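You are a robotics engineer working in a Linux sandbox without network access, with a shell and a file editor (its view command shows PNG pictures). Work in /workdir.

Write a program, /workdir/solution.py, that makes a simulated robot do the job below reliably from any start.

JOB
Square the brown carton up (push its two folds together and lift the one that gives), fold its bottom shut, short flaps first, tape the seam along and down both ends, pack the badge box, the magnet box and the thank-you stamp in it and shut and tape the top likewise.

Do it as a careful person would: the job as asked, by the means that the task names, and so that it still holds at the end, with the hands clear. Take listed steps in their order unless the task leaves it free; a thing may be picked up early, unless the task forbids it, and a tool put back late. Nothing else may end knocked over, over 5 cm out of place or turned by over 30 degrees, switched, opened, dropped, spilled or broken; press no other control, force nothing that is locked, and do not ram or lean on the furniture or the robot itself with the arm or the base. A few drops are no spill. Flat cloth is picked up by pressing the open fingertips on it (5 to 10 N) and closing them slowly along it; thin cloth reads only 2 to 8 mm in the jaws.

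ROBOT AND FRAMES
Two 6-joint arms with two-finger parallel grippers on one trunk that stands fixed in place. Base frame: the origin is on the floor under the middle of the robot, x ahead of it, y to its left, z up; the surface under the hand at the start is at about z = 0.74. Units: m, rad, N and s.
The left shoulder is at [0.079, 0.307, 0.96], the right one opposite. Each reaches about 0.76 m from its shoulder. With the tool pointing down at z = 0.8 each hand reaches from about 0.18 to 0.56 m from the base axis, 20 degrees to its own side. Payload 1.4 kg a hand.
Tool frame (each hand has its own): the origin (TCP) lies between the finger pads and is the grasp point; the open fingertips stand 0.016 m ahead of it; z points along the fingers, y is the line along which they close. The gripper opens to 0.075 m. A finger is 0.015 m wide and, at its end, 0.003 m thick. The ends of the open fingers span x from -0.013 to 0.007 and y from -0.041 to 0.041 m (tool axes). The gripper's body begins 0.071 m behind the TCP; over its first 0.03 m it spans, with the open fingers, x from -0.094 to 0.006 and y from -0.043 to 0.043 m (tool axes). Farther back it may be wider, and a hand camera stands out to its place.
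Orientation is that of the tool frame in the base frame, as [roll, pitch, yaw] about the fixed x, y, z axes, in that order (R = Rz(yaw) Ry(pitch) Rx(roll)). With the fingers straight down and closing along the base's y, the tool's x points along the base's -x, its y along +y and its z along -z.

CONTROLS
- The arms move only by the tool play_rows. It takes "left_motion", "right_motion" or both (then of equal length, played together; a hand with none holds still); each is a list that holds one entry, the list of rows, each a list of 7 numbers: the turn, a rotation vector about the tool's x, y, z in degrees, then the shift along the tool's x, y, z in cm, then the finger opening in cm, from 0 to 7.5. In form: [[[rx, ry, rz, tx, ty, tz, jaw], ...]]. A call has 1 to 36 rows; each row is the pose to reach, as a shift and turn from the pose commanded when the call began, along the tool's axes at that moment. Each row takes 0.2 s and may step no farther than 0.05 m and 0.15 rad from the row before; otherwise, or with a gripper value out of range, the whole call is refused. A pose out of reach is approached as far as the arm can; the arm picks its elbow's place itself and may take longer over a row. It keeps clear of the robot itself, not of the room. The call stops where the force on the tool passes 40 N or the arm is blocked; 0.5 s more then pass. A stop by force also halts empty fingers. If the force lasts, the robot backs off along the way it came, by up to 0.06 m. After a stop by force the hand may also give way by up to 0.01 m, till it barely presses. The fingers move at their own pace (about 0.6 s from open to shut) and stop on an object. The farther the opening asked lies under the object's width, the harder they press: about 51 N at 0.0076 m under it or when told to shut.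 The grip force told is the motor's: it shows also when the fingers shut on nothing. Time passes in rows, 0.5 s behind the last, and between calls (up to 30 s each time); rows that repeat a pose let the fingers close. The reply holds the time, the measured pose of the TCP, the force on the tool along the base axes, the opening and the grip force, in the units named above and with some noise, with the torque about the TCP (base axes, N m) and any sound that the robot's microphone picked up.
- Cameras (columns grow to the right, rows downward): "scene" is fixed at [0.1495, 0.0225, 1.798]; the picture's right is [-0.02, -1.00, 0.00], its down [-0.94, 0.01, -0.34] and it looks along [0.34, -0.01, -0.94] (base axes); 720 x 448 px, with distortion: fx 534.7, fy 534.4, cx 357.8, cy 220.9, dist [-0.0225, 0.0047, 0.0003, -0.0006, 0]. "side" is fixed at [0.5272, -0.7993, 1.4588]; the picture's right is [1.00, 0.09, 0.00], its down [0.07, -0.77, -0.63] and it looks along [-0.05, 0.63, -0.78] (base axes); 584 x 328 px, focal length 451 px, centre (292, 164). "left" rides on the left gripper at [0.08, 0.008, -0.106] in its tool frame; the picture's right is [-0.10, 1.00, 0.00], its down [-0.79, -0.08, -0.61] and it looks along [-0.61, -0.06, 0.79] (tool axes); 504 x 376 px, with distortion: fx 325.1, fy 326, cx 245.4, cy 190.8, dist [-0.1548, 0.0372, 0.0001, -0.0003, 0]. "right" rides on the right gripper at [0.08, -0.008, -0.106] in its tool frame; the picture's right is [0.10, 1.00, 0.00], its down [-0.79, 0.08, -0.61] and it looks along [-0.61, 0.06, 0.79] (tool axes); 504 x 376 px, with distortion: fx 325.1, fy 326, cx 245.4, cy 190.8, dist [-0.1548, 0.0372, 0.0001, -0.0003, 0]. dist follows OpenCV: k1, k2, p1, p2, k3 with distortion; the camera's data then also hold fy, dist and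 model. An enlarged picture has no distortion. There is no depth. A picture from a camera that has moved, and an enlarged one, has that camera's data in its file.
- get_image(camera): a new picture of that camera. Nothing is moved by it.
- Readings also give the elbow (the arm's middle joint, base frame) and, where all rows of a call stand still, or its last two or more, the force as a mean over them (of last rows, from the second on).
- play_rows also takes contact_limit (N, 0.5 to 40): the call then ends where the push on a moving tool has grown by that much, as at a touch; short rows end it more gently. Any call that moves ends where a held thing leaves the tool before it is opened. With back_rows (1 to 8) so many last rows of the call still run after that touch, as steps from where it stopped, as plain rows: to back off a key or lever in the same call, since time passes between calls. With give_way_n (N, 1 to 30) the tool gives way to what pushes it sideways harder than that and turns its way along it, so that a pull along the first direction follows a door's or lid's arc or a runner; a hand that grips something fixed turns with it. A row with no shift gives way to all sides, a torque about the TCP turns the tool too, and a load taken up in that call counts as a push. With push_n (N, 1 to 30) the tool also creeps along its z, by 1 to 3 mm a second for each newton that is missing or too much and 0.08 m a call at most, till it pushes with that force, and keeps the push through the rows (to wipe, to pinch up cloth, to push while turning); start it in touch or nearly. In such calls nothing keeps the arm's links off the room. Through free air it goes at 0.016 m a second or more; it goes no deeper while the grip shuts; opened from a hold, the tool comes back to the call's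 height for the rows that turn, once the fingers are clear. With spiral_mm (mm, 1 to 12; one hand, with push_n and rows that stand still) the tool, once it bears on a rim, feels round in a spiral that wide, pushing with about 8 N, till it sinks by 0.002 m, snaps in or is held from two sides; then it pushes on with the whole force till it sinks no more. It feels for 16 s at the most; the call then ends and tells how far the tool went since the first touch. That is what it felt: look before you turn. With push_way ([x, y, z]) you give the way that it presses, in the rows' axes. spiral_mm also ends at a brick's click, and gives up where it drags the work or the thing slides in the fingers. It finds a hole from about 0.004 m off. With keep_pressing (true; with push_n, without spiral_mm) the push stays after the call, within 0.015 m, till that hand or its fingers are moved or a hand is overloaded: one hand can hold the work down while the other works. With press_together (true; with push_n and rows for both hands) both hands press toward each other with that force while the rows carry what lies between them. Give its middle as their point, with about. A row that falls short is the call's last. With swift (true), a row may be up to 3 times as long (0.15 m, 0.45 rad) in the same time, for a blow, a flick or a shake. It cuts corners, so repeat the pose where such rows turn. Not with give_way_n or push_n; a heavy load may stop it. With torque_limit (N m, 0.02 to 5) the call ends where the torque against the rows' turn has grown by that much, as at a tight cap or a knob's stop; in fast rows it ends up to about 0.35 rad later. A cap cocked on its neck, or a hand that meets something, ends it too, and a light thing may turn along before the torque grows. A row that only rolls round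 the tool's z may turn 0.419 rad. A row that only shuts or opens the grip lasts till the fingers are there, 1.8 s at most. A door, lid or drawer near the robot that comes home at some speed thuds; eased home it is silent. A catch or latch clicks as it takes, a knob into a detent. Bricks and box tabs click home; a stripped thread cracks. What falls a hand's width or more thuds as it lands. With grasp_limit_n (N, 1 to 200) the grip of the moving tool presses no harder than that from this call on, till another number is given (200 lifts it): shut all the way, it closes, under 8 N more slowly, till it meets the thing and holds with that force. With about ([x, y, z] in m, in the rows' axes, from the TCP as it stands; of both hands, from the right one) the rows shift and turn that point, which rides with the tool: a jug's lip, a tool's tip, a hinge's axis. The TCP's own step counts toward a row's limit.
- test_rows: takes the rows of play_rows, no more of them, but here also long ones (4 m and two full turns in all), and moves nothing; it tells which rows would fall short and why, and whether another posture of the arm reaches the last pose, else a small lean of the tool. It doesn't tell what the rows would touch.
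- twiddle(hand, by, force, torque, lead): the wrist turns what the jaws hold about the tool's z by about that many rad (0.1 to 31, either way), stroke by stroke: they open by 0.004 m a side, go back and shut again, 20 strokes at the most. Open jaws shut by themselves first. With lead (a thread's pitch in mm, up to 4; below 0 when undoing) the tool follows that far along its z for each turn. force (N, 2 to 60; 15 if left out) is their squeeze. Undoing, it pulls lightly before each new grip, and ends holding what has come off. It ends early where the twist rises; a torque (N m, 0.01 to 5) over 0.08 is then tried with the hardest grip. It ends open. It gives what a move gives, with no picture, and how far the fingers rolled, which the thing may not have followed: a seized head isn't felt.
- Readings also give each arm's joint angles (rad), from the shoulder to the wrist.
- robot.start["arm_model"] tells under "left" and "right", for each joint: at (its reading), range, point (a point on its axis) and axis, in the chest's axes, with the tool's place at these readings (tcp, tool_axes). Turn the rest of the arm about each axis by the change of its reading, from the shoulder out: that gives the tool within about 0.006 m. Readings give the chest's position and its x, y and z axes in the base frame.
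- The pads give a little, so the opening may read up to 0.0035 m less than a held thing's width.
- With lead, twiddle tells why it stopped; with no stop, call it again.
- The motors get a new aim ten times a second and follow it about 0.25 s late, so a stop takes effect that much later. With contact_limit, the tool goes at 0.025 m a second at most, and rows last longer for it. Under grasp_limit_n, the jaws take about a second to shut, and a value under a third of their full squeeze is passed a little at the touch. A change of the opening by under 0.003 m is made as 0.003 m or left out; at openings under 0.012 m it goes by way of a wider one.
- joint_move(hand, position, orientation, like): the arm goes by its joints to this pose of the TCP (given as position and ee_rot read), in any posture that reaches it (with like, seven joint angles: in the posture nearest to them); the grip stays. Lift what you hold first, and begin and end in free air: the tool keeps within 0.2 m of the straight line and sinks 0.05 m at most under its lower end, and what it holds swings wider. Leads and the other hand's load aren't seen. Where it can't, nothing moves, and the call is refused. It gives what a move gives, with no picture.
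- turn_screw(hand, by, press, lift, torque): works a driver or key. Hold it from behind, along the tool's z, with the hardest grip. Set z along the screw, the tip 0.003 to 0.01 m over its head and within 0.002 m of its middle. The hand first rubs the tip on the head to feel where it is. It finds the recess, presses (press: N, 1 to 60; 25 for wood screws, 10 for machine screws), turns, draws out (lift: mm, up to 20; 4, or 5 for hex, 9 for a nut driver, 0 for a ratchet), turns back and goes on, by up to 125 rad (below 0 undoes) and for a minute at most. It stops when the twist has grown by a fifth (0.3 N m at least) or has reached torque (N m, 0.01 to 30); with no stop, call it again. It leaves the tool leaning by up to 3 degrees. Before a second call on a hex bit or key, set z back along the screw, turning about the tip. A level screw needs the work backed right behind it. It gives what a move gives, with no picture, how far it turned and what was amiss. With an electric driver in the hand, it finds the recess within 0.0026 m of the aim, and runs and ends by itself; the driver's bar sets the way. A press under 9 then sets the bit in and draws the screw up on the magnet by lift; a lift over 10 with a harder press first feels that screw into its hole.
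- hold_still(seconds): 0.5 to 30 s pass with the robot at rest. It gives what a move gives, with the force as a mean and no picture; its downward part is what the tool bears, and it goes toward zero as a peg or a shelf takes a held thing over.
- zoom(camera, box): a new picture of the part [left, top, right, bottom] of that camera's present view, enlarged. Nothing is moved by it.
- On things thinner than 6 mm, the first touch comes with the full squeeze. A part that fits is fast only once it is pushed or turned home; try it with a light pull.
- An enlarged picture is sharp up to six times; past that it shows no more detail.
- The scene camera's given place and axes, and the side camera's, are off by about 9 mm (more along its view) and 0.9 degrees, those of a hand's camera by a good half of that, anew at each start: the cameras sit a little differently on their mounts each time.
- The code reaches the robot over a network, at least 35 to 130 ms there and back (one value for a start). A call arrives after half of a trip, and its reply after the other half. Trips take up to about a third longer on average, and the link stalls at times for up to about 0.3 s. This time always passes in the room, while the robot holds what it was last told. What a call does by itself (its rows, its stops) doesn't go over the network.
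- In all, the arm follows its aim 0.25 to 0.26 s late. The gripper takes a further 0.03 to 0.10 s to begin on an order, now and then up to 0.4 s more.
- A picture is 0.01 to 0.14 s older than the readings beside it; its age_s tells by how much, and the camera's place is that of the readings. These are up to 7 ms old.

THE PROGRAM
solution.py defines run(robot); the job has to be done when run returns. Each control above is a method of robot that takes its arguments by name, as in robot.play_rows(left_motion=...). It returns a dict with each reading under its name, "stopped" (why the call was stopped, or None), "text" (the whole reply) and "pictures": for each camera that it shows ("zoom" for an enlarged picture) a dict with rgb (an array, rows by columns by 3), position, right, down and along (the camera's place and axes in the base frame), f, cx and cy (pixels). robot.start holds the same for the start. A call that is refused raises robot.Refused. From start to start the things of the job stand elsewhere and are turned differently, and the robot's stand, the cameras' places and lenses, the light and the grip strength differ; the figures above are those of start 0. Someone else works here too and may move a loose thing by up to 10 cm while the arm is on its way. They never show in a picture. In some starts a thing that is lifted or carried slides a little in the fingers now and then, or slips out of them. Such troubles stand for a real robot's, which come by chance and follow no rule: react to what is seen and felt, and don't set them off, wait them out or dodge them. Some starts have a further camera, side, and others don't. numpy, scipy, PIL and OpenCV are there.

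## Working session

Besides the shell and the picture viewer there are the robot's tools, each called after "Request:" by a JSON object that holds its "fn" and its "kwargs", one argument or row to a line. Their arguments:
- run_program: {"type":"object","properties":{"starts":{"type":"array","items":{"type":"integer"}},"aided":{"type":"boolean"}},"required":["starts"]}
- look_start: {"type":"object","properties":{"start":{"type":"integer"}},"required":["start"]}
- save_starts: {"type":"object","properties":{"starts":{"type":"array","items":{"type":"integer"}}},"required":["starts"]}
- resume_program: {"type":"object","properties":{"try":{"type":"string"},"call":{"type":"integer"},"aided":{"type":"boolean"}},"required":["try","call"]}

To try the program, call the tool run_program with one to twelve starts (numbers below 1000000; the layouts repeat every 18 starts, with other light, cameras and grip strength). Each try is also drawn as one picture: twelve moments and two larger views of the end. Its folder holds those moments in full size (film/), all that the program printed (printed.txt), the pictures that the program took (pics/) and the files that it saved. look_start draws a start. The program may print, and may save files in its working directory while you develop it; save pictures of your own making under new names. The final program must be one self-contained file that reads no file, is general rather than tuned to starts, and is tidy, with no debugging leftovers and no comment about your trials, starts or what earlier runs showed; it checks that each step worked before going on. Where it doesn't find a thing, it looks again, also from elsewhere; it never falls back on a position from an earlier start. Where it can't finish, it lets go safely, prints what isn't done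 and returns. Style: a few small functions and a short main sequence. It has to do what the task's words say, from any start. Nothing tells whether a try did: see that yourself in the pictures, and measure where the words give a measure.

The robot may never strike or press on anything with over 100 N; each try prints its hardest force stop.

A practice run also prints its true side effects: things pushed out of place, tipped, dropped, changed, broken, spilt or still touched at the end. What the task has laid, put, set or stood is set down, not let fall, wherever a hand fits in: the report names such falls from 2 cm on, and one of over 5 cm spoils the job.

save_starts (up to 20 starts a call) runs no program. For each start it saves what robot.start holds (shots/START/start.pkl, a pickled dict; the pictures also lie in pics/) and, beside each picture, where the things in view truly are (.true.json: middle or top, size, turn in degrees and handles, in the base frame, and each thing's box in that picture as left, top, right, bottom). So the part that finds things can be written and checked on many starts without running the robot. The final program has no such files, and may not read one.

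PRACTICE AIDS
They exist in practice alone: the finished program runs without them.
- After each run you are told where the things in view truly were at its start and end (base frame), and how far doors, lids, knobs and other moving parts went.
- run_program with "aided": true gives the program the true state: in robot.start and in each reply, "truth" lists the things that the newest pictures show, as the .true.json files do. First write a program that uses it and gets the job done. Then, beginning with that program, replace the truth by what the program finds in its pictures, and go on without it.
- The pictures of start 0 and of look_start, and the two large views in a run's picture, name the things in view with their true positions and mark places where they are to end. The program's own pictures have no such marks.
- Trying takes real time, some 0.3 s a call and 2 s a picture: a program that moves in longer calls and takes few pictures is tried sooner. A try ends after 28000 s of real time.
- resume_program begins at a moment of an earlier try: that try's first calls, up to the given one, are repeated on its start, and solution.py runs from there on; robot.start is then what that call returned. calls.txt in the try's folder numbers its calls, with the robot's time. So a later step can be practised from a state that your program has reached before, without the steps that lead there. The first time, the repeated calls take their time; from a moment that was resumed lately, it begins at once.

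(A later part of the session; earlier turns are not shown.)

```bash
cd /workdir && cat src/6_stand.py src/8_turn.py src/9_main.py dev/wrap.py mk.py /tmp/t.py /tmp/a.py dev/fake.py
```

```text
# ---- standing the carton up and moving it

WORK_PLACES = {False: np.array([0.357, -0.032, 17 * DEG]), True: np.array([0.382, -0.04, 19.5 * DEG])}
SAG = 12 * DEG


class Box:
    """The standing carton: the middle of its rim, and its directions along and across the seam."""

    def __init__(self, place, rim, flaps=STRAIGHT):
        self.place, self.flaps = place, flaps
        self.c, self.u, self.v = np.array([place[0], place[1], rim]), heading(place[2]), heading(place[2] + np.pi / 2)

    def at(self, u, v, z):
        return self.c + u * self.u + v * self.v + z * Z


def rim_height(upright):
    return TABLE + LONG_WALL + (CARD if upright else FLAP + 0.0005)


def standing_carton(upright):
    """The carton on its closed bottom, or else on its top flaps, which may sway."""
    def shape(x, y, yaw, corner=90 * DEG, sway=0.0, *flaps):
        height = rim_height(upright) - LONG_WALL / 2 - (not upright) * FLAP * (1 - np.cos(sway))
        return carton(np.array([x, y, height]), turn(yaw * Z), corner,
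                      np.full(4, 90 * DEG) if upright else (0, 0, sway, -sway), flaps or STRAIGHT)
    return shape


def find_box(rig):
    """Measures the standing carton."""
    shape, (x, y, yaw), flaps = standing_carton(rig.upright), rig.places['carton'], np.radians(rig.flaps)
    rig.rest()
    view = rig.overview(np.array([x, y, TABLE + 0.1]), 0.55)
    place = search(view, lambda *place: shape(*place, 90 * DEG, 0, *flaps), 'brown', np.array([x, y]), 0.13,
                   yaw + np.arange(-32, 33, 4) * DEG)[1]
    found = fit([view], shape, 'brown', np.r_[place, 90 * DEG, 0, flaps], [0.02, 0.02, 0.1, 0.1, 0.05] + [0.1] * 4)
    note('box', found.x, found.seen, found.matched)  #dev
    check(found.seen > 0.25 and found.matched > 0.6, 'the carton does not stand as it should')
    rig.places['carton'] = found.x[:3]
    return Box(found.x[:3], rim_height(rig.upright), found.x[5:])


def follow_box(rig, box):
    """Measures the shut carton again while the hands are on it."""
    guess = np.r_[box.c[:2], box.place[2], 90 * DEG, 0, np.radians([95, 95, 90, 90])]
    found = fit([rig.overview(box.c, 0.5)], standing_carton(rig.upright), 'brown', guess,
                [0.015, 0.012, 0.04, 0.03, 0.1] + [0.01] * 4, (0.035, 0.025, 0.015, 0.008, 0.004, 0.003))
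    note('box', found.x, found.seen, found.matched)  #dev
    return Box(found.x[:3], box.c[2]) if found.seen > 0.22 and found.matched > 0.8 else box


def stand(rig):
    """Tips the carton up onto its top flaps by a bottom flap, and turns it lengthwise."""
    arm, place, goal = rig.right, find_lying(rig, 90 * DEG), WORK_PLACES[False]
    held = np.array([-LONG_WALL / 2 - 0.058, 0, (WIDTH + CARD) / 2])
    foot = np.array([LONG_WALL / 2 + FLAP, 0, -WIDTH / 2 - CARD])
    start = on_table(place) + turn(place[2] * Z) @ held

    def standing(sag=0.0, lift=0.0):
        R = turn(goal[2] * Z) @ turn(sag * X)
        hinge = Box(goal, rim_height(False)).at(0, -(WIDTH + CARD) / 2, lift)
        return Aim(hinge + 0.058 * R[:, 2], R @ frame(lean(X, 22), Y))

    def tipped(share):
        yaw, pitch = place[2] + (goal[2] - 90 * DEG - place[2]) * share ** 1.5, (28 + 62 * share) * DEG
        height = (turn(pitch * Y) @ (held - foot))[2] + min(0.022, 0.1 * share)
        return Aim(on_table(start + (standing(SAG).p - start) * [share ** 2, share, 0], height),
                   turn(yaw * Z) @ turn((pitch + SAG * share) * Y) @ frame(heading(22 * DEG), -Z))

    pinch = Aim(on_table(start, 0.18) + 0.008 * heading(place[2]), tipped(0).R, OPEN)
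    before = pinch._replace(p=pinch.p - 0.055 * pinch.R[:, 2] * [1, 1, 0])
    rig.travel({arm: before._replace(p=before.p + 0.12 * Z)})
    rig.go(arm, before, pinch, step=0.02)
    rig.grip([arm], 0)
    check(arm.gap > 0.001, 'the flap is not in the fingers')
    rig.go(arm, *map(tipped, np.linspace(0, 1, 13)[1:]), standing(SAG, 0.022), step=0.015, swing=0.07, hold=0)
    rig.go(arm, standing(SAG, 0.004), standing(), step=0.006, swing=0.05)
    rig.grip([arm], 0.03)
    rig.shift({arm: 0.05 * Z})
    rig.places['carton'] = goal


def carry(rig, poses, force):
    """Squeezes the long walls between the left hand's open fingers and the right one's tip, through these poses.

    A pose is the x, y, yaw and height of the point between the hands, and the left hand's roll."""
    def hands(pose, force=0.0, gap=0.0, up=0.0):
        v, leg = heading(pose[2] + np.pi / 2), {}
        for arm, roll, jaw in ((rig.left, pose[4], OPEN), (rig.right, -40, 0)):
            side = arm.side * v
            R = turn(roll * DEG * v) @ frame(lean(-side, 62), cross(side, Z))
            point = on_table(pose, pose[3] + up) + (WIDTH / 2 + CARD + 0.004 + gap) * side
            leg[arm] = touch(point, R, -force * side, jaw, TIP - 0.003 * X)
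        return leg

    first, last = poses[0], poses[-1]
    rig.travel(hands(first, 0, 0.045, 0.09))
    rig.move([hands(first, 0, 0.025), hands(first, 0, 0.008)], step=0.02)
    rig.settle(rig.arms)
    rig.move([hands(first, 2), hands(first, force)], rows=3)
    try:
        check(abs(norm(rig.left.point() - rig.right.point()) - WIDTH - 0.013) < 0.014, 'the carton is not between the hands')
        rig.move([hands(pose, force) for pose in poses[1:]], step=0.008, swing=0.07, hold=2)
        note('carried', rig.overview() and box_line())  #dev
    finally:
        rig.move([hands(last, 2), hands(last, 0, 0.005)], rows=2, hold=0)
    rig.move([hands(last, 0, 0.025), hands(last, 0, 0.045, 0.09)], hold=0)
    rig.places['carton'] = np.array(last[:3])


def bring_to_work_place(rig, slack=1.0):
    """Slides the standing carton to where both arms can work on it."""
    goal, height = WORK_PLACES[rig.upright], rim_height(rig.upright) - TABLE - 0.03
    for left in range(4, -1, -1):
        box = find_box(rig)
        if (np.abs(box.place - goal) < slack * np.array([0.01, 0.01, 2.5 * DEG]) * (1 + 0.5 * (left < 2))).all():
            return box
        check(left, 'the carton could not be brought to its place')
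        carry(rig, [(*place, height, 0) for place in np.linspace(box.place, goal, 3)], 5)


# ---- turning the carton over

AXIS_HEIGHTS = FLAP + LONG_WALL / 2 - 0.005, LENGTH / 2 + CARD, CARD + LONG_WALL / 2 + 0.005


def turn_over(rig):
    """Turns the carton over its far end, in two quarter turns."""
    place, goal = find_box(rig).place, WORK_PLACES[True]
    for low, high, end in zip(AXIS_HEIGHTS, (0.178, 0.144), AXIS_HEIGHTS[1:]):
        carry(rig, [(*place, low, 45), (*place, low + 0.015, 45)]
              + [(*place + (goal - place) * share, high, 45 - 90 * share) for share in np.linspace(0.2, 0.8, 4)]
              + [(*goal, end + 0.015, -45), (*goal, end - 0.002, -45)], 10)
        place = goal
    rig.upright, rig.flaps = True, [0, 0, 0, 0]
    find_box(rig)

# ---- the job

def back_off(rig):
    """Lets go, and brings both hands up and aside."""
    with suppress(Trouble, rig.robot.Refused):
        rig.grip(rig.arms, OPEN, grasp_limit_n=200)
    rig.withdraw()
    for arm in rig.arms:
        with suppress(rig.robot.Refused):
            rig.swing(arm, arm.home)


def attempt(rig, step, tries=3):
    for _ in range(tries):
        try:
            step(rig)
            return True
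        except (Trouble, rig.robot.Refused) as trouble:
            print(f'{step.__name__}: {trouble}')
            note('TROUBLE', step.__name__, trouble)  #dev
            back_off(rig)
    return False


STEPS = 'calibrate clear_table centre_flat square stand fold_short_flaps fold_long_flaps tape'.split()

import pickle,inspect,traceback,sys
np.set_printoptions(precision=3,suppress=True,linewidth=220)
_LOG=open('log.txt','w'); D=dict(n=0,T={},gauge=np.zeros(3),gp=np.zeros(3),pics=[],notes=[],t=0); RIG=None
def log(*a): print(*a,file=_LOG,flush=True)
def mm(v): return '['+' '.join(str(int(round(1000*x))) for x in v)+']'
def ii(v): return '['+' '.join(str(int(round(x))) for x in v)+']'
def mine(p): return D['gp']+[*D['gauge'][:2],0]+turn(D['gauge'][2]*Z)@(np.array(p)-D['gp'])
def true_flat(T):
    P=[];Q=[]
    for k,q in(('c',(-0.075,0)),('c back wall',(0.075,0)),('c back top flap',(0.075,0.0888)),('c back bottom flap',(0.075,-0.0888)),('c front top flap',(-0.075,0.0888)),('c front bottom flap',(-0.075,-0.0888))):
        if k in T: P.append(T[k]['centre'][:2]); Q.append((q[1],-q[0]))
    P=np.array(P);Q=np.array(Q); zp=(P-P.mean(0))@[1,1j]; zq=(Q-Q.mean(0))@[1,1j]; yaw=np.angle((zp*zq.conj()).sum())
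    return np.array((*(P.mean(0)-turn(yaw*Z)[:2,:2]@Q.mean(0)),yaw))
def true_box(T=None):
    T=T or D['T']; H2=np.array(T['c right wall']['pivot']); H4=np.array(T['c left wall']['pivot']); a=-unit(T['c left wall']['axis']); u=unit(next(T[k]['axis'] for k in('c front top flap','c back top flap','c front bottom flap','c back bottom flap','zz') if k in T or k=='zz')); G=turn(D['gauge'][2]*Z)
    return mine((H2+H4)/2),G@a,G@u
def box_line():
    T=D['T']
    try:
        C,a,u=true_box(); f=lambda e:'/'.join(str(int(round(T[f'c {w} {e} flap']['now']))) if f'c {w} {e} flap' in T else '?' for w in('left','right','front','back'))
        return f"C{mm(C)} el{np.degrees(np.arcsin(a[2])):.0f} az{wrap(np.arctan2(u[1],u[0]),np.pi)/DEG:.0f} W{T['c left wall']['now']:.0f} B{f('bottom')} T{f('top')}"
    except KeyError: return ''
class Proxy:
    def __init__(s,robot): s.r=robot; s.Refused=robot.Refused; s.start=robot.start; s.see(robot.start)
    def see(s,r):
        D['fresh']={t['name'].replace('brown carton','c').strip():t for t in r.get('truth',[])}; D['T'].update(D['fresh']); D['t']=r.get('time',D['t'])
    def __getattr__(s,name):
        def call(**k):
            r=getattr(s.r,name)(**k); D['n']+=1; s.see(r); D['r']=r
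            who=[f.function for f in inspect.stack(0)[1:9] if f.function not in('send','move','go','travel','grip','shift','swing','settle','look','overview','attempt','f','run','<lambda>','<module>')]; D['who']=who[0] if who else ''
            if name in('get_image','zoom'): log(f"#{D['n']} pic {k['camera']} {D['who']}")
            else: D['pending']=name
            return r
        return call
_take=Rig.take_in
def take_in(s,r):
    _take(s,r)
    if D.pop('pending',None) and s.left.aim:
        t=f"#{D['n']} {D['t']:.0f}s {D['who']}"
        for a in s.arms:
            if norm(a.aim.p-a.home.p)>0.01:
                p,R=a.pose(); t+=f" |{a.name[0]}{mm(a.point())} e{mm(p-a.aim.p)}{norm(turn_of(R.T@a.aim.R))/DEG:.0f}d F{ii(r[a.name+'_ft_force'])} g{a.gap*1000:.0f}"
        log(t,box_line(),*[f'{k}:{v}' for k,v in r.items() if k=='heard' or k=='stopped' and v or 'reach' in k or 'leant' in k])
Rig.take_in=take_in
def _wrap_view(fn):
    def f(s,*a,**k):
        v=fn(s,*a,**k); D['pics'].append(dict(n=D['n'],p=v.p,R=v.R,table=v.table,T=dict(D['T']),fresh=list(D['fresh']),who=D['who'],arms=[x.pose() for x in s.arms],gauge=(D['gauge'],D['gp']))); return v
    return f
Rig.look=_wrap_view(Rig.look); Rig.overview=_wrap_view(Rig.overview)
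def gun_true(gun):
    from scipy.optimize import least_squares
    G=D['T']['teal tape gun']; c=np.array(G['centre']); Gz=turn(D['gauge'][2]*Z); R0=Gz.T@gun.arm.pose()[1]@gun.R
    def res(w):
        R=turn(w)@R0; return np.r_[(R@[-0.0935,-0.017,0]-np.array(G['handles'][0])+c)/0.0005,wrap(np.arctan2(R[1,0],R[0,0])/DEG-G['yaw'],180)/0.3,(np.arccos(R[2,2])/DEG-G['tilt'])/0.3,w/0.3]
    return mine(c),Gz@turn(least_squares(res,np.zeros(3)).x)@R0
def true_rim():
    C,a,u=true_box(); u=unit(u*[1,1,0]); u=u*np.sign(u[0]); return C+a*np.sign(a[2])*LONG_WALL/2,np.array([u,cross(Z,u),Z])
def note(kind,*a,**k):
    T=D['T']
    try:
        if not T: log('  '+kind,*[x for x in a if not isinstance(x,Fit)])
        elif kind=='cal':
            F=a[0]; log('  cal seen %.2f matched %.2f'%(F.seen,F.matched),'z',np.round(F.x[9:]/np.r_[ARM_DOUBT,ARM_DOUBT],1).tolist().__repr__().replace(', ',' '))
            tf=true_flat(T); D['gauge']=F.x[:3]-tf; D['gp']=np.r_[tf[:2],0]; log('  gauge',np.round(D['gauge']*[1000,1000,1/DEG],1))
        elif kind=='item' and a[1] is not None: t=T[a[0].replace('tape','teal tape')]; log('  item',a[0],mm(a[1][:2]),'err',mm(a[1][:2]-mine(t['centre'])[:2]),round(wrap((a[1][2]-D['gauge'][2])/DEG-t['yaw'],180)))
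        elif kind=='flat': tf=true_flat(T); log('  flat',np.round(a[0]*[1000,1000,1/DEG],1),'err',mm(a[0][:2]-mine([*tf[:2],0])[:2]),round(wrap(a[0][2]-D['gauge'][2]-tf[2])/DEG,1))
        elif kind=='lying': log('  lying',np.round(a[0]*[1000,1000,1/DEG,1/DEG],1),round(a[1],2),a[2],'true',box_line())
        elif kind=='gun':
            gun,box=a[:2]; c,R=gun_true(gun); p,Rt=gun.arm.pose(); Rg=Rt@gun.R; C,A=true_rim(); P=c+R@ROLLER
            log('  gun',*a[2:],'in hand',mm(Rg.T@(c+R@GUN_GRIP[0]-p-Rt@gun.p-Rg@GUN_GRIP[0])),np.round(turn_of(Rg.T@R)/DEG,1),'roller true',mm(A@(P-C)),'read',mm(np.array([box.u,box.v,Z])@(gun.roller()-box.c)),'al',round(np.arcsin(-R[2,0])/DEG))
        elif kind=='box': log('  box',mm(a[0][:2]),ii(a[0][2:]/DEG),round(a[1],2),round(a[2],2),'true',box_line())
        else: log('  '+kind,*a)
    except KeyError: log('  '+kind,*a)
def run(robot):
    global RIG
    P=Proxy(robot); first=0
    if 'RESUME' in globals():
        d,state,name=pickle.loads(RESUME); D.update(d); D['pics']=[]; rig=Rig.__new__(Rig); rig.robot=P; rig.left,rig.right=rig.arms=Arm('left',1),Arm('right',-1)
        for a,st in zip(rig.arms,state.pop('arms')): a.__dict__.update(st); a.aim=Aim(*a.aim)
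        v=View.__new__(View); v.__dict__.update(state.pop('scene')); v.warm=np.zeros(v.warm); rig.scene=v; rig.upright=False; rig.flaps=[95,95,0,0] if name=='fold_long_flaps' else [0,0,0,0]; rig.__dict__.update(state); first=STEPS.index(name) if name in STEPS else 0
    else: rig=Rig(P)
    RIG=rig; snaps={}
    def snap(name):
        st={k:v for k,v in rig.__dict__.items() if k not in('robot','left','right','arms','scene','heard')}; st['heard']=[]
        st['arms']=[{**{k:v for k,v in a.__dict__.items() if k!='home'},'aim':tuple(a.aim)} for a in rig.arms]
        st['scene']={**{k:getattr(rig.scene,k) for k in('K','p','R','given','table','arm')},'warm':rig.scene.warm.shape}
        snaps[name]=(D['n'],pickle.dumps(({k:D[k] for k in('n','T','gauge','gp','t')},st,name))); pickle.dump(snaps,open('snaps.pkl','wb')); pickle.dump(D['pics'],open('pics.pkl','wb'))
    try:
        for name in STEPS[first:]:
            snap(name); log(f"== {name} #{D['n']} {D['t']:.0f}s",box_line())
            if not attempt(rig,globals()[name],globals().get('TRIES',3)): log('== FAILED',name); break
        else: snap('end'); log(f"== end #{D['n']} {D['t']:.0f}s",box_line())
    except Exception: log('== CRASH',traceback.format_exc())
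    pickle.dump(D['pics'],open('pics.pkl','wb'))
#!/usr/bin/env python3
# mk.py [-r RUN[_startN] STEP] [-s "steps"] [-t tries] [extra files]
import sys,glob,pickle,os,argparse
a=argparse.ArgumentParser(); a.add_argument('-r',nargs=2); a.add_argument('-s'); a.add_argument('-u'); a.add_argument('-t',type=int); a.add_argument('files',nargs='*'); a=a.parse_args()
src=''.join(open(f).read() for f in sorted(glob.glob('src/*.py'))+['dev/wrap.py']+a.files)
if a.s: src+='\nSTEPS=%r\n'%a.s.split()
if a.u: src+='\nSTEPS=STEPS[:STEPS.index(%r)+1]\n'%a.u
if a.t: src+='\nTRIES=%d\n'%a.t
if a.r:
    r,*st=a.r[0].split(':'); d=glob.glob('runs/%03d_start%s'%(int(r),st[0] if st else '*'))[0]; n,b=pickle.load(open(d+'/snaps.pkl','rb'))[a.r[1]]; src+='\nRESUME=%r\n'%b; print(os.path.basename(d),'call',n)
compile(src,'s','exec'); open('solution.py','w').write(src)
def side(rig):
    try: rig.robot.get_image(camera='side')
    except Exception: pass
def peek(rig):
    find_box(rig); side(rig)
exec(open('dev/fake.py').read())
rig=Fake(); box=Box(WORK_PLACES[False],rim_height(False))
find_box=lambda rig:box
check=lambda *a:None
box_line=lambda:''
turn_over(rig)
print(' '.join(f'{a.name[0]}{a.ease([aim]):.2f}' for t,a,aim,_ in rig.rec if a is rig.left))
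print(' '.join(f'{a.name[0]}{a.ease([aim]):.2f}' for t,a,aim,_ in rig.rec if a is rig.right))
for up in (0,1):
  for d in ([0,0,0],[0.05,0,0],[-0.05,0,0],[0,0.06,0],[0,-0.06,0],[0,0,0.25],[0,0,-0.3]):
    rig.rec=[]; carry(rig,[(*WORK_PLACES[up]+d,rim_height(up)-TABLE-0.03,0)]*2,5); print(up,d,[round(min(a.ease([aim]) for t,a,aim,_ in rig.rec if a is b),2) for b in rig.arms])
exec(open('dev/off2.py').read())
def note(*a,**k): pass
class Fake(Rig):
    def __init__(s,up=False):
        s.left,s.right=s.arms=Arm('left',1),Arm('right',-1); s.rec=[]; s.upright=up; s.flaps=[0]*4; s.places={}; s.heard=[]
        for a in s.arms: s.put(a,a.home); a.gap=0.022
    def put(s,a,aim): a.aim=aim; a.read=a.motors(aim)[0]
    def move(s,legs,**k):
        for leg in legs:
            for a,aim in leg.items(): s.put(a,aim); s.rec.append((s.tag,a,aim,a.motors(aim)))
    tag=''
    def grip(s,*a,**k): pass
    def settle(s,*a,**k): pass
    def overview(s,*a): return None
def fake_gun(rig,off=0.0):
    g=Gun.__new__(Gun); g.rig,g.arm=rig,rig.right; g.p,g.R=-(GUN_GRIP[0]-[off,0,0])@GUN_GRIP[1],GUN_GRIP[1].T
    g.arm.weight,g.arm.weight_at=5.0,g.p+g.R@(0.008*X); return g
```

```bash
cd /workdir && cat src/2_see.py src/3_look.py
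```

```text
# ---- seeing

CORNERS = np.array([[i, j, k] for i in (-1, 1) for j in (-1, 1) for k in (-1, 1)]) / 2
EDGES = np.array([(a, a | b) for a in range(8) for b in (1, 2, 4) if not a & b])
SCENE_DOUBT = np.r_[[0.01] * 3, [0.012] * 3]


def ramp(value, low, high):
    return np.clip((value - low) / (high - low), 0, 1).astype(np.float32)


class View:
    """A picture without distortion, its camera's pose, and its colours relative to the table's."""

    def __init__(self, picture, table=None):
        self.K = np.array([[picture['f'], 0, picture['cx']], [0, picture.get('fy', picture['f']), picture['cy']],
                           [0, 0, 1]])
        rgb = np.ascontiguousarray(picture['rgb'])
        if picture.get('dist') is not None:
            rgb = cv2.undistort(rgb, self.K, np.array(picture['dist'], float))
        u, _, v = np.linalg.svd(np.column_stack([picture['right'], picture['down'], picture['along']]))
        self.p, self.R = self.given = np.array(picture['position'], float), u @ v
        self.arm = None
        image = cv2.GaussianBlur(rgb.astype(np.float32), (0, 0), 0.8) + 4
        self.light = image.mean(2)
        warm = np.log(image[..., 0] / image[..., 2])
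        green = np.log(image[..., 1] / np.sqrt(image[..., 0] * image[..., 2]))
        if table is None:
            plain = (self.light > 50) & (np.abs(green) < 0.1) & (warm > -0.6)
            plain &= warm < np.percentile(warm[plain], 3) + 0.09
            table = np.median(warm[plain]), np.median(green[plain])
        self.table, self.warm, self.green = table, warm - table[0], green - table[1]

    def mask(self, colour):
        """How well each pixel fits a colour, from 0 to 1."""
        warm, green = self.warm, self.green
        if colour == 'table':
            return ramp(warm, 0.15, 0.09) * ramp(warm, -0.25, -0.15) * ramp(np.abs(green), 0.11, 0.08)
        if colour == 'brown':
            return ramp(warm, 0.42, 0.56) * ramp(np.abs(green), 0.25, 0.18)
        if colour == 'pink':
            return ramp(green, -0.1, -0.18)
        if colour == 'teal':
            return ramp(green, 0.09, 0.16) * ramp(warm, 0.15, 0)
        return np.maximum(self.mask('brown'), self.mask('teal'))

    def ride_on(self, arm):
        p, R = arm.chain(arm.read)[:2]
        self.arm, self.q, self.wrench = arm, arm.read, arm.aim.wrench
        self.mount = R.T @ (self.given[0] - p), R.T @ self.given[1]
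        self.p, self.R = self.placed(arm.error)

    def placed(self, error):
        """The camera's true pose if the scene camera, or the arm it rides on, has this error."""
        if self.arm is None:
            return self.given[0] + error[:3], turn(error[3:]) @ self.given[1]
        p, R = self.arm.actual(self.q, self.wrench, error)
        return p + R @ (self.mount[0] + error[18:21]), R @ turn(error[21:]) @ self.mount[1]

    def project(self, points, pose=None):
        p, R = pose or (self.p, self.R)
        ahead = (points - p) @ R
        return ahead[..., :2] / np.maximum(ahead[..., 2:], 0.01) * self.K[[0, 1], [0, 1]] + self.K[:2, 2]


def sample(image, pixels):
    pixels = pixels.astype(np.float32)
    return cv2.remap(image, pixels[..., 0], pixels[..., 1], cv2.INTER_LINEAR, borderValue=0)


def cuboid(centre, R, size):
    return centre + (CORNERS * size) @ R.T


def paint(shape, corners):
    """A mask of the boxes whose corners lie at these pixels."""
    mask = np.zeros(shape, np.uint8)
    for box in corners:
        cv2.fillConvexPoly(mask, cv2.convexHull(np.clip(box * 16, -2e6, 2e6).astype(np.int32)), 1, shift=4)
    return mask


def search(view, shape, colour, near, span, yaws, cell=0.003):
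    """Slides the outline of shape(x, y, yaw) over a top view; returns the best score (2 at most) and its x, y, yaw."""
    boxes = shape(near[0], near[1], 0)
    level = (boxes[..., 2].max() + TABLE) / 2
    half = int((np.linalg.norm(boxes[..., :2] - near[:2], axis=2).max() + boxes[..., 2].max() - TABLE) / cell) + 6
    steps = np.arange(-half - int(span / cell), half + int(span / cell) + 1) * cell
    grid = np.dstack([*np.meshgrid(near[0] + steps, near[1] + steps), np.full((len(steps),) * 2, level)])
    pixels = view.project(grid)
    table = sample(view.mask('table'), pixels)
    thing = cv2.morphologyEx(sample(view.mask(colour), pixels), cv2.MORPH_CLOSE, np.ones((13, 13))) * (1 - table)
    best = -np.inf, None
    for yaw in yaws:
        rays = shape(near[0], near[1], yaw) - view.p
        flat = view.p[:2] + rays[..., :2] * (level - view.p[2]) / rays[..., 2:]
        inside = paint((2 * half + 1,) * 2, (flat - near[:2]) / cell + half)
        ring = cv2.dilate(inside, np.ones((9, 9), np.uint8)) - inside
        template = (inside / inside.sum() - ring / ring.sum()).astype(np.float32)
        _, score, _, at = cv2.minMaxLoc(cv2.matchTemplate(thing - table, template, cv2.TM_CCORR))
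        if score > best[0]:
            best = score, np.r_[near[:2] + steps[np.array(at) + half], yaw]
    return best


def outline(view, boxes, pose, gap):
    """Points on the boxes' outline in the picture: which they are, their pixels and their outward normals."""
    corners = view.project(boxes, pose)
    height, width = view.warm.shape
    covered = paint((2 * height, 2 * width), 2 * corners + 0.5)
    counts = np.ceil(np.linalg.norm(boxes[:, EDGES[:, 0]] - boxes[:, EDGES[:, 1]], axis=2) / gap - 0.6).astype(int).ravel()
    edge = np.repeat(np.arange(counts.size), counts)
    share = (np.arange(edge.size) - np.repeat(np.cumsum(counts) - counts, counts) + 0.5) / counts[edge]
    box, (start, end) = edge // 12, EDGES[edge % 12].T
    pixels = view.project(on_edges(boxes, box, start, end, share), pose)
    normals = (corners[box, end] - corners[box, start])[:, ::-1] * [1, -1]
    normals /= np.linalg.norm(normals, axis=1)[:, None] + 1e-9
    normals *= np.sign(((pixels - corners[box].mean(1)) * normals).sum(1))[:, None]
    keep = np.einsum('nkc,nc->nk', corners[box] - pixels[:, None], normals).max(1) < 0.05
    keep &= (pixels > 3).all(1) & (pixels < [width - 4, height - 4]).all(1)
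    for distance in (1, 4):
        beyond = np.round(2 * (pixels + distance * normals) + 0.5).astype(int)
        keep &= covered[np.clip(beyond[:, 1], 0, 2 * height - 1), np.clip(beyond[:, 0], 0, 2 * width - 1)] == 0
    return [part[keep] for part in (box, start, end, share)], pixels[keep], normals[keep]


def on_edges(boxes, box, start, end, share):
    return boxes[box, start] + share[:, None] * (boxes[box, end] - boxes[box, start])


def find_edges(thing, table, pixels, normals, reach):
    """Where the thing gives way to bare table, along each normal; and whether it does."""
    steps = np.arange(-int(reach) - 5, int(reach) + 6.0)
    inner, outer = (sample(mask, pixels[:, None] + steps[:, None] * normals[:, None]) for mask in (thing, table))
    inner, outer = (np.lib.stride_tricks.sliding_window_view(line, 11, 1) for line in (inner, outer))
    score = np.minimum(inner[..., :4].mean(2), outer[..., 7:].mean(2))
    best, each = np.argmax(score - 0.15 * np.abs(steps[5:-5]) / reach, 1), np.arange(len(pixels))
    offsets = steps[5:-5][best] + (inner - outer)[each, best].sum(1) / 2
    return pixels + offsets[:, None] * normals, score[each, best] > 0.5


Fit = namedtuple('Fit', 'x doubt seen matched')


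def fit(views, shape, colour, guess, doubt, reaches=(0.02, 0.012, 0.006, 0.004, 0.003), poses=None, gap=0.007):
    """Fits the boxes shape(*x) to the outline in the views; with poses(x), all of x but three moves the cameras."""
    guess, doubt, count = np.array(guess, float), np.array(doubt, float), 3 if poses else len(guess)
    poses = poses or (lambda x: [(view.p, view.R) for view in views])
    masks, x = [(view.mask(colour), view.mask('table')) for view in views], guess
    for reach in reaches:
        boxes, edges, total = shape(*x[:count]), [], 0
        for view, mask, pose in zip(views, masks, poses(x)):
            scale = norm(boxes.mean((0, 1)) - pose[0]) / view.K[0, 0]
            which, pixels, normals = outline(view, boxes, pose, gap)
            found, good = find_edges(*mask, pixels, normals, max(3, reach / scale)) if len(pixels) else (pixels, [])
            edges.append(([part[good] for part in which], found[good], scale * normals[good]))
            total += len(pixels)

        def misses(x):
            boxes = shape(*x[:count])
            return np.concatenate([((view.project(on_edges(boxes, *which), pose) - found) * normals).sum(1)
                                   for view, pose, (which, found, normals) in zip(views, poses(x), edges)])

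        miss, change = misses(x), np.zeros(len(x))
        slopes = np.column_stack([(misses(x + 1e-3 * step) - miss) / 1e-3 for step in np.diag(doubt)])
        for spread in np.geomspace(reach, reach / 4, 5):
            weights = 1 / (1 + ((miss + slopes @ change) / spread) ** 2) ** 2 / max(reach / 3, 0.002) ** 2
            certainty = slopes.T @ (weights[:, None] * slopes) + np.eye(len(x))
            change = np.linalg.solve(certainty, -slopes.T @ (weights * miss) - (x - guess) / doubt)
        x = x + change * doubt
    good = int((np.abs(miss + slopes @ change) < 0.002).sum())
    return Fit(x, doubt * np.sqrt(np.diag(np.linalg.inv(certainty))), good / max(total, 1), good / max(len(miss), 1))


# ---- the shapes of the things

LENGTH, WIDTH, FLAP, CARD = 0.22, 0.15, 0.075, 0.0035
LONG_WALL, SHORT_WALL = 0.101, 0.094
STRAIGHT = (0, 0, 0, 0)
FLAT = 2 * DEG
Item = namedtuple('Item', 'name colour size')
MAGNET = Item('magnet box', 'teal', (0.085, 0.045, 0.035))
BADGE = Item('badge box', 'pink', (0.075, 0.05, 0.03))
STAMP = Item('thank-you stamp', 'brown', (0.06, 0.04, 0.025))
ITEMS = MAGNET, BADGE, STAMP


def carton(centre, R, corner=90 * DEG, lower=STRAIGHT, upper=STRAIGHT):
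    """Walls and flaps as boxes. R's columns run along, across and up it; flaps go by walls +x, -x, +y, -y."""
    across, boxes = heading(corner), []
    walls = ((LENGTH / 2 * X, across, cross(across, Z), WIDTH, SHORT_WALL),
             (-LENGTH / 2 * X, across, cross(Z, across), WIDTH, SHORT_WALL),
             (WIDTH / 2 * across, X, Y, LENGTH, LONG_WALL), (-WIDTH / 2 * across, X, -Y, LENGTH, LONG_WALL))
    for (middle, along, out, width, height), *folds in zip(walls, lower, upper):
        middle = middle + CARD / 2 * out
        boxes.append(cuboid(middle, np.column_stack([along, out, Z]), (width, CARD, height)))
        for end, fold in zip((-Z, Z), folds):
            flap = end * np.cos(fold) - out * np.sin(fold)
            boxes.append(cuboid(middle + end * height / 2 + 0.038 * flap,
                                np.column_stack([along, cross(flap, along), flap]), (width - 0.007, CARD, FLAP)))
    return centre + np.array(boxes) @ R.T


def lying_carton(x, y, yaw, corner=FLAT):
    """The carton on its long wall; yaw points from its bottom to its top."""
    up = heading(yaw)
    centre = np.array([x, y, TABLE + CARD + WIDTH / 2 * np.sin(corner)])
    return carton(centre, np.column_stack([cross(up, Z), Z, up]), corner)


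def item_shape(item):
    return lambda x, y, yaw: cuboid([x, y, TABLE + item.size[2] / 2], turn(yaw * Z), item.size)[None]


# ---- finding things, and finding out how the arms and cameras are off

CAMERA = np.array([0.08, 0, -0.106])
GAZE = frame([-0.42, 0, 0.91], Y)
MIDDLE = np.array([0.4, -0.1, TABLE])


def gaze(target, eye, roll):
    """The aim that has the hand's camera at eye and target in its picture, above the fingers."""
    towards = unit(target - eye)
    R = turn(roll * DEG * towards) @ frame(towards, cross(Z, towards + 0.3 * X)) @ GAZE.T
    return Aim(eye - R @ CAMERA, R)


def survey_aims(arm, target, count=9):
    """Safe poses that show target, as different from each other as the joints allow."""
    random, aims, joints = np.random.default_rng(0), [], []
    for _ in range(1500):
        eye = np.array([random.uniform(0.15, 0.45), arm.side * random.uniform(-0.15, 0.35), random.uniform(0.95, 1.15)])
        aim = gaze(target, eye, random.uniform(-150, 150))
        hand = aim.p + np.vstack([HAND_OUTLINE, TIP]) @ aim.R.T
        if hand[:, 0].max() < 0.5 and hand[:, 2].min() > 0.87 and (arm.side * hand[:, 1]).min() > -0.17 \
                and aim.p[0] > 0.22 and norm((aim.p - arm.shoulder)[:2]) > 0.2 and arm.ease([aim]) > 0.1:
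            aims.append(aim)
            joints.append(arm.motors(aim)[0] * [1, 1, 1, 1, 2, 1])
    joints = np.array(joints)
    distances = np.array([norm(aim.p - target) for aim in aims])
    chosen = [int(np.argmin(distances))]
    while len(chosen) < count:
        apart = np.linalg.norm(joints[:, None] - joints[chosen], axis=2).min(1)
        chosen.append(int(np.argmax(apart / distances)))
    return [aims[i] for i in sorted(chosen, key=lambda i: joints[i][5])]


def spot(view, shape, colour, near, span, yaws, least=1.15):
    """The x, y and yaw of a thing within span of near, or None if the view does not show it."""
    score, place = search(view, shape, colour, near, span, yaws)
    if score < least:
        return None
    found = fit([view], shape, colour, place, [0.01, 0.01, 0.15], (0.012, 0.008, 0.005, 0.003), gap=0.005)
    return found.x if found.seen > 0.3 else None


def views_around(rig, arm):
    """The scene camera's view, and then views from a hand's camera over its side of the table."""
    rig.rest()
    yield rig.overview()
    for x, y in ((0.4, 0.4), (0.35, 0.1), (0.6, 0.2), (0.45, 0.6), (0.22, 0.1), (0.55, -0.1)):
        target = np.array([x, arm.side * y, TABLE])
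        eye = np.array([0.25, arm.side * (0.12 + 0.6 * y), 1.18])
        rig.travel({arm: arm.easiest([gaze(target, eye, roll)] for roll in (0, 30, -30))[0]}, hold=1)
        yield rig.look(arm)


def find(rig, arm, name, spotter):
    """Looks for a thing, from one place after the other."""
    for view in views_around(rig, arm):
        place = spotter(view)
        if place is not None:
            return place
    raise Trouble(f'the {name} is nowhere to be seen')


def slot_darkness(view, x, y, yaw):
    """How dark the slots between the upper flaps are, if the flat carton lies this way round."""
    along, across = np.meshgrid(np.r_[-0.115:-0.06:0.005, 0.06:0.115:0.005], np.arange(-0.012, 0.012, 0.001))
    up = heading(yaw)
    points = [x, y, TABLE + 0.01] + along[..., None] * up + (0.035 + across[..., None]) * cross(Z, up)
    light = sample(view.light, view.project(points)) + 1
    return np.median(1 - light.min(0) / np.median(light, 0))


def spot_flat(view):
    place = spot(view, lying_carton, 'brown', MIDDLE, 0.35, np.arange(-90, 90, 5) * DEG, least=1.0)
    if place is None:
        return None
    yaw = max((place[2], wrap(place[2] + np.pi)), key=lambda yaw: slot_darkness(view, *place[:2], yaw))
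    return np.r_[place[:2], yaw]


def find_flat(rig):
    """The flat carton's x, y and yaw, and an enlarged view of it."""
    place = find(rig, rig.right, 'carton', spot_flat)
    rig.rest()
    view = rig.overview(on_table(place), 0.55)
    return fit([view], lying_carton, 'brown', place, [0.02, 0.02, 0.1]).x, view


def on_table(place, height=0.0):
    return np.array([place[0], place[1], TABLE + height])


def survey(rig, arm, target):
    views = []
    for aim in survey_aims(arm, target):
        try:
            rig.swing(arm, aim)
        except rig.robot.Refused:
            continue
        rig.go(arm, aim, hold=0)
        views.append(rig.look(arm))
    rig.swing(arm, arm.home)
    return views


def calibrate(rig):
    """Looks at the flat carton from many sides and works out how the arms and cameras differ from their readings."""
    for arm in rig.arms:
        rig.swing(arm, arm.home)
    place, view = find_flat(rig)
    views = [view] + survey(rig, rig.left, on_table(place)) + survey(rig, rig.right, on_table(place))
    later = fit([rig.overview(on_table(place), 0.55)], lying_carton, 'brown', place, [0.02, 0.02, 0.1])
    check(later.seen > 0.4 and norm((later.x - place) * [1, 1, 0.2]) < 0.002, 'the carton moved while it was measured')

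    def errors(x):
        return dict(zip((None, rig.left, rig.right), np.split(x[3:], [6, 6 + len(ARM_DOUBT)])))

    found = fit(views, lying_carton, 'brown', np.r_[place, np.zeros(6 + 2 * len(ARM_DOUBT))],
                np.r_[0.03, 0.03, 0.1, SCENE_DOUBT, ARM_DOUBT, ARM_DOUBT],
                (0.05, 0.04, 0.03, 0.02, 0.012, 0.006, 0.004, 0.003),
                lambda x: [view.placed(errors(x)[view.arm]) for view in views])
    note('cal', found, views=views, poses=[view.placed(errors(found.x)[view.arm]) for view in views])  #dev
    check(found.matched > 0.6 and found.seen > 0.3, 'the cameras do not agree on where the carton is')
    rig.scene_error, rig.left.error, rig.right.error = errors(found.x).values()
    rig.places['carton'] = found.x[:3]
    for arm in rig.arms:
        rig.swing(arm, arm.home)
```

```bash
cd /workdir && cat src/4_items.py src/5_square.py src/7_fold.py
```

```text
# ---- the three things to pack

OPEN = 0.075
GENTLE = 15
ASIDE = 0.3


def spot_item(item, view, near=np.array([0.45, 0.15]), span=0.35):
    return spot(view, item_shape(item), item.colour, near, span, np.arange(-90, 90, 10) * DEG)


def grasps(place, ways):
    """For each lean, sideways lean and twist in ways: a pose to look from, and the grasp of an item."""
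    for forward, sideways, twist in ways:
        for yaw in sorted((place[2], place[2] + np.pi), key=lambda yaw: -np.cos(yaw)):
            along = heading(yaw + twist * DEG)
            R = turn(sideways * DEG * along) @ frame(lean(along, forward), cross(Z, along))
            p = on_table(place, 0.023 + 0.0004 * abs(sideways))
            yield [Aim(p - R @ [-0.025, 0, 0.1], R, OPEN), Aim(p, R)]


def plan_grasp(rig, item, upright, place):
    """The arm and its aims for taking an item: squarely with the left hand if it can, else in any way that holds."""
    ways = [(forward, 0, 0) for forward in ((0,) if upright else (0, 10, 20, 30, -10))]
    plan = rig.left.easiest(grasps(place, ways), 0.1, 0.04, above=0.04)
    if plan:
        return rig.left, plan
    twists = (0, 20, -20, 90) if item.size[0] < 0.065 else (0, 20, -20)
    ways = sorted(((forward, sideways, twist) for forward in range(0, 60, 10) for sideways in (0, 15, -15)
                   for twist in twists), key=lambda way: way[0] + 2 * abs(way[1]) + 2 * abs(wrap(way[2], 90)))
    for least in (0.05, -0.02):
        for arm in rig.arms:
            plan = arm.easiest(grasps(place, ways), 0.1, least, above=0.005)
            if plan:
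                return arm, plan
    raise Trouble(f'the {item.name} is out of reach')


def reach_for(rig, name, searcher, spotter, planner):
    """Brings open fingers round a thing, looking at it from close by first; returns the arm and where the thing lies."""
    place = rig.places.pop(name, None)
    for _ in range(5):
        place = find(rig, searcher, name, spotter) if place is None else place
        arm, (above, grasp) = planner(place)
        rig.travel({**{other: other.home for other in rig.arms}, arm: above}, hold=1)
        expected, place = place, spotter(rig.look(arm), place, 0.13)
        note('item', name, place)  #dev
        if place is not None and norm((place - expected)[:2]) < 0.02 and abs(wrap(place[2] - expected[2], np.pi)) < 0.15:
            R = turn(wrap(place[2] - expected[2], np.pi) * Z)
            grasp = Aim(on_table(place) + R @ (grasp.p - on_table(expected)), R @ grasp.R, OPEN)
            rig.go(arm, grasp._replace(p=grasp.p + 0.04 * Z), grasp, step=0.02)
            return arm, place
    raise Trouble(f'the {name} could not be taken')


def take(rig, item, upright=False):
    """Takes an item; returns the arm that holds it and where it lies."""
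    arm, place = reach_for(rig, item.name, rig.left, partial(spot_item, item), partial(plan_grasp, rig, item, upright))
    rig.grip([arm], 0, rows=5, grasp_limit_n=GENTLE)
    check(0.018 < arm.gap < 0.07, f'the {item.name} is not in the fingers')
    return arm, place


def let_go(rig, arm, jaw):
    rig.grip([arm], jaw, grasp_limit_n=200)
    rig.shift({arm: 0.08 * Z})


def free_spots(rig):
    """Places with room for an item, those well to the left first."""
    others = [rig.places[item.name][:2] for item in ITEMS if item.name in rig.places]
    x, y, yaw = rig.places['carton']
    spots = [np.array([x, y]) for y in (0.325, 0.37, 0.25, 0.18, 0.11, 0.04, -0.02) for x in np.arange(0.28, 0.53, 0.02)]
    return [spot for spot in spots if all(norm(spot - other) > 0.098 for other in others)
            and (np.abs((spot - [x, y]) @ turn(yaw * Z)[:2, :2]) > [0.185, 0.24]).any()]


def set_aside(rig, item, arm, place):
    """Sets the item in the hand down as far out of the carton's way as the arm can."""
    held, yaw = arm.aim, wrap(place[2], np.pi)
    down, = arm.easiest(([Aim(on_table(spot, held.p[2] - TABLE + 0.002), turn(by * Z) @ held.R)]
                         for spot in free_spots(rig) for by in (-yaw, np.pi - yaw, -yaw / 2)), 0.05, above=0.005)
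    rig.go(arm, Aim(held.p + 0.045 * Z, held.R), Aim(down.p + 0.045 * Z, down.R), swing=0.14, hold=0)
    check(arm.gap > 0.018, f'the {item.name} slipped from the fingers')
    rig.go(arm, down, step=0.012)
    let_go(rig, arm, OPEN)
    rig.places[item.name] = np.r_[down.p[:2], yaw + turn_of(down.R @ held.R.T)[2]]


def clear_table(rig):
    """Makes room for the carton."""
    rig.rest()
    view = rig.overview()
    for item in ITEMS:
        place = spot_item(item, view)
        rig.places[item.name] = find(rig, rig.left, item.name, partial(spot_item, item)) if place is None else place
    for item in sorted(ITEMS, key=lambda item: norm(rig.places[item.name][:2] - [0.3, ASIDE])):
        for _ in range(3):
            x, y, _ = rig.places[item.name]
            if y < ASIDE or not 0.27 < x < 0.53:
                set_aside(rig, item, *take(rig, item))


# ---- squaring the carton up

FLAT_PLACE = np.array([0.385, -0.07, 0.0])


def centre_flat(rig):
    """Slides the flat carton between the arms with a fingertip of each, its bottom towards the robot."""
    for _ in range(9):
        place = find_flat(rig)[0]
        note('flat', place)  #dev
        if (np.abs(place - FLAT_PLACE) < [0.018, 0.025, 5 * DEG]).all():
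            rig.places['carton'] = place
            return
        swing = np.clip(-place[2], -40 * DEG, 40 * DEG)
        goal = on_table(FLAT_PLACE) - 0.045 * X * (abs(place[2]) > 35 * DEG)

        def fingers(share, height, force=0):
            middle = on_table(place) + (goal - on_table(place)) * share + height * Z
            across = cross(Z, heading(swing * (share - 0.5)))
            push = force * (0.4 * (share > 0) * unit(goal - on_table(place)) - Z)
            return {arm: touch(middle + 0.105 * arm.side * across, frame(lean(X - arm.side * Y, 20), Y), push, 0)
                    for arm in rig.arms}

        rig.travel(fingers(0, 0.09))
        rig.move([fingers(0, 0.014), fingers(0, 0.008, 3.5)], step=0.02, rows=2)
        rig.move([fingers(share, 0.008, 3.5) for share in (0.25, 0.5, 0.75, 1)], step=0.015, hold=2)
        rig.move([fingers(1, 0.08)], hold=0)
    raise Trouble('the flat carton could not be brought between the arms')



def find_lying(rig, corner):
    """The x, y and yaw of the carton on its side, and the angle of its corners."""
    x, y, yaw = rig.places['carton'][:3]
    rig.rest()
    view = rig.overview(np.array([x, y, TABLE + 0.06]), 0.62)
    fits = []
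    for angle in {corner, *np.radians([2, 35, 65, 90, 110])}:
        place = search(view, lambda *place: lying_carton(*place, angle), 'brown', np.array([x, y]), 0.14,
                       yaw + np.arange(-30, 31, 5) * DEG)[1]
        fits.append(fit([view], lying_carton, 'brown', np.r_[place, angle], [0.02, 0.02, 0.1, 0.2]))
    best = max(fits, key=lambda found: found.seen)
    note('lying', best.x, best.seen, sorted(round(f.seen, 2) for f in fits))  #dev
    check(best.seen > 0.4, 'the carton does not lie as it should')
    rig.places['carton'] = best.x[:3]
    return best.x


def bend_corners(rig, place):
    """Pushes the two folds together, lifts the right one and bends the corners as far as they go."""
    *_, yaw, corner = place
    up, left = heading(yaw), cross(Z, heading(yaw))
    pivot = on_table(place, CARD) + (WIDTH / 2 * np.cos(corner) - LENGTH / 2) * left
    level = np.zeros(2)

    def fingers(angle, force, gap=0.0, above=0.0, down=(0, 0)):
        wall_angle = min(angle, 106 * DEG)
        wall, floor = turn(-wall_angle * up) @ -left, turn((angle - wall_angle) * up) @ left
        upright = np.clip(angle - 0.35, 0, 1)
        tips = np.outer(level + above, Z) + pivot + [
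            (LENGTH + 0.001 + 0.004 * upright + gap) * floor + 0.006 * upright * wall,
            (WIDTH + 0.001 - 0.013 * upright) * wall - (0.004 * upright + gap) * left - 0.009 * Z]
        push = force * unit(tips[1] - tips[0])
        return {rig.left: touch(tips[0], frame(lean(-left, 45) + 0.3 * upright * up, left),
                                push - down[0] * Z, 0, TIP - 0.0025 * Y),
                rig.right: touch(tips[1], frame(lean(left, 4 + 4 * upright) + 0.15 * upright * up, left),
                                 -push - down[1] * Z, 0, TIP + 0.0025 * Y)}

    rig.travel(fingers(corner, 0, 0.03, 0.1))
    rig.move([fingers(corner, 0, 0.015, 0.015)], step=0.02)
    if corner > 15 * DEG:
        rig.move([fingers(corner, 0, 0.012, 0.003), fingers(corner, 0, 0.002)], step=0.005)
    else:
        rig.move([fingers(FLAT, 0, 0.012, 0.003), fingers(FLAT, 0, 0.012, -0.002, (3, 3))], rows=2, hold=2)
        level += [arm.pose()[0][2] - arm.aim.p[2] - 0.002 for arm in rig.arms]
        note('level', level)  #dev
        rig.move([fingers(FLAT, 0, 0.01, 0, (2, 0)), fingers(FLAT, 1, 0.002, 0, (2, 0)), fingers(FLAT, 7, down=(2.5, 0))],
                 rows=3, hold=2)
        rig.move([fingers(8 * DEG, 10, down=(2.5, -0.7)), fingers(9 * DEG, 18, down=(2.5, -0.7))], rows=3, hold=2)
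        span = norm(rig.left.point() - rig.right.point())
        rig.move([fingers(16 * DEG, 18, down=(2, 0)), fingers(30 * DEG, 14, down=(1, 0))], step=0.008)
        note('span', span - norm(rig.left.point() - rig.right.point()))  #dev
        if span - norm(rig.left.point() - rig.right.point()) < 0.005:
            rig.move([fingers(corner, 8), fingers(corner, 0, 0.01)], step=0.01)
            raise Trouble('the folds did not give')
    rig.move([fingers(angle * DEG, np.interp(angle, [35, 50, 70, 105], [9, 6, 4, 2]))
              for angle in range(42, 147, 8) if angle * DEG > corner + 0.05], step=0.012, hold=5)
    rig.move([fingers(angle * DEG, 1.5) for angle in range(138, 105, -8)]
             + [fingers(95 * DEG, 0), fingers(80 * DEG, 0, 0.015)], step=0.012, hold=0)
    rig.shift({arm: 0.04 * arm.side * left + 0.04 * Z for arm in rig.arms})


def square(rig):
    """Opens the carton, and bends its corners past square until they spring back to just that."""
    place = find_lying(rig, FLAT)
    for _ in range(4):
        if place[3] < 85 * DEG:
            bend_corners(rig, place)
            place = find_lying(rig, 85 * DEG)
    check(place[3] > 75 * DEG, 'the carton does not stay square')


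# ---- folding the flaps

def fold_short_flaps(rig):
    """Bends both short flaps in and pinches them against their walls, so that they stay down."""
    box = bring_to_work_place(rig)

    def hands(inward, height, torque=0.0, jaw=0.055):
        """The inner fingertips, so far in from the short walls and above the rim."""
        tip, leg = np.interp(height, [-0.026, 0.055, 0.095], [24, 35, 47]), {}
        for arm in rig.arms:
            out, side = arm.side * box.u, arm.side * box.v
            point = box.c + (0.1375 - inward) * out + (height - 0.003) * Z + 0.002 * side
            push = -torque / (inward ** 2 + height ** 2) * (height * out + inward * Z)
            leg[arm] = touch(point, frame(lean(-side, tip), cross(side, Z)), push, jaw)
        return leg

    path = [hands(-0.003, 0.055), hands(0.02, 0.052, 0.24), hands(0.035, 0.04, 0.33), hands(0.04, 0.02, 0.33),
            hands(0.04, 0, 0.33), hands(0.036, -0.026, 0.33), hands(0.044, -0.026, 0.17)]
    rig.travel(hands(-0.025, 0.095))
    rig.move([hands(-0.025, 0.055)])
    rig.move(path, step=0.01)
    for jaw in (0.013, 0.055) * 2:
        with suppress(Trouble):
            rig.grip(rig.arms, jaw, rows=4)
    rig.move([hands(0.036, 0.03), hands(0.02, 0.095)], hold=0)
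    rig.flaps[:2] = 95, 95


def crease_long_flap(rig, box, arm, other):
    """Presses a long flap flat with one hand, while the other, open, backs the opposite wall."""
    side, edge = arm.side * box.v, TIP - 0.009 * X
    hinge, brace = box.c + WIDTH / 2 * side, box.c - (WIDTH / 2 + CARD) * side - 0.01 * Z

    def normal(angle):
        return side * np.cos(angle * DEG) + Z * np.sin(angle * DEG)

    def hands(angle, torque=0.0, off=0.0, up=0.0):
        push = -torque / 0.058 * normal(angle - 8)
        point = hinge + 0.061 * normal(angle + 90) + (0.005 + off) * normal(angle) + up * Z
        return {arm: touch(point, frame(lean(-side, 18) + 0.3 * box.u, cross(side, Z)), push, 0, edge),
                other: touch(brace - off * side + up * Z, frame(lean(side, 50), cross(Z, side)), -(push @ side) * side,
                             OPEN, edge)}

    rig.travel(hands(0, 0, 0.035, 0.04))
    rig.move([hands(0, 0, 0.025), hands(0, 0, 0.008)], step=0.02, hold=0)
    angle, torque = 0, 0.35
    for _ in range(14):
        goal, before = min(max(angle, 0) + 18, 92), angle
        rig.move([hands(goal, torque)], step=0.008, rows=2)
        lever = arm.point(edge) - hinge - (other.point(edge) - brace) @ side * side
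        angle = (np.arctan2(-lever @ side, lever[2]) + 0.005 / norm(lever)) / DEG
        note('long', round(goal), round(torque, 2), round(angle), round(1000 * norm(lever - lever @ box.u * box.u)))  #dev
        if angle > 88 or angle > 80 and angle < before + 1.5 and torque > 0.6:
            break
        torque = np.clip(torque + 0.015 * (goal - angle) + 0.05 * (goal == 92), 0.3, 0.9)
    rig.move([hands(min(angle, 70), 0.2, 0.002), hands(min(angle, 45), 0, 0.006), hands(min(angle, 25), 0, 0.025)],
             step=0.02, hold=0)
    check(78 < angle < 104, 'a long flap did not fold')


def fold_long_flaps(rig):
    """Creases both long flaps, so that they stay bent in far enough for one hand to press them shut."""
    for flap, arm, other, slack in ((2, rig.left, rig.right, 1), (3, rig.right, rig.left, 1.6)):
        crease_long_flap(rig, bring_to_work_place(rig, slack), arm, other)
        rig.flaps[flap] = 45
```

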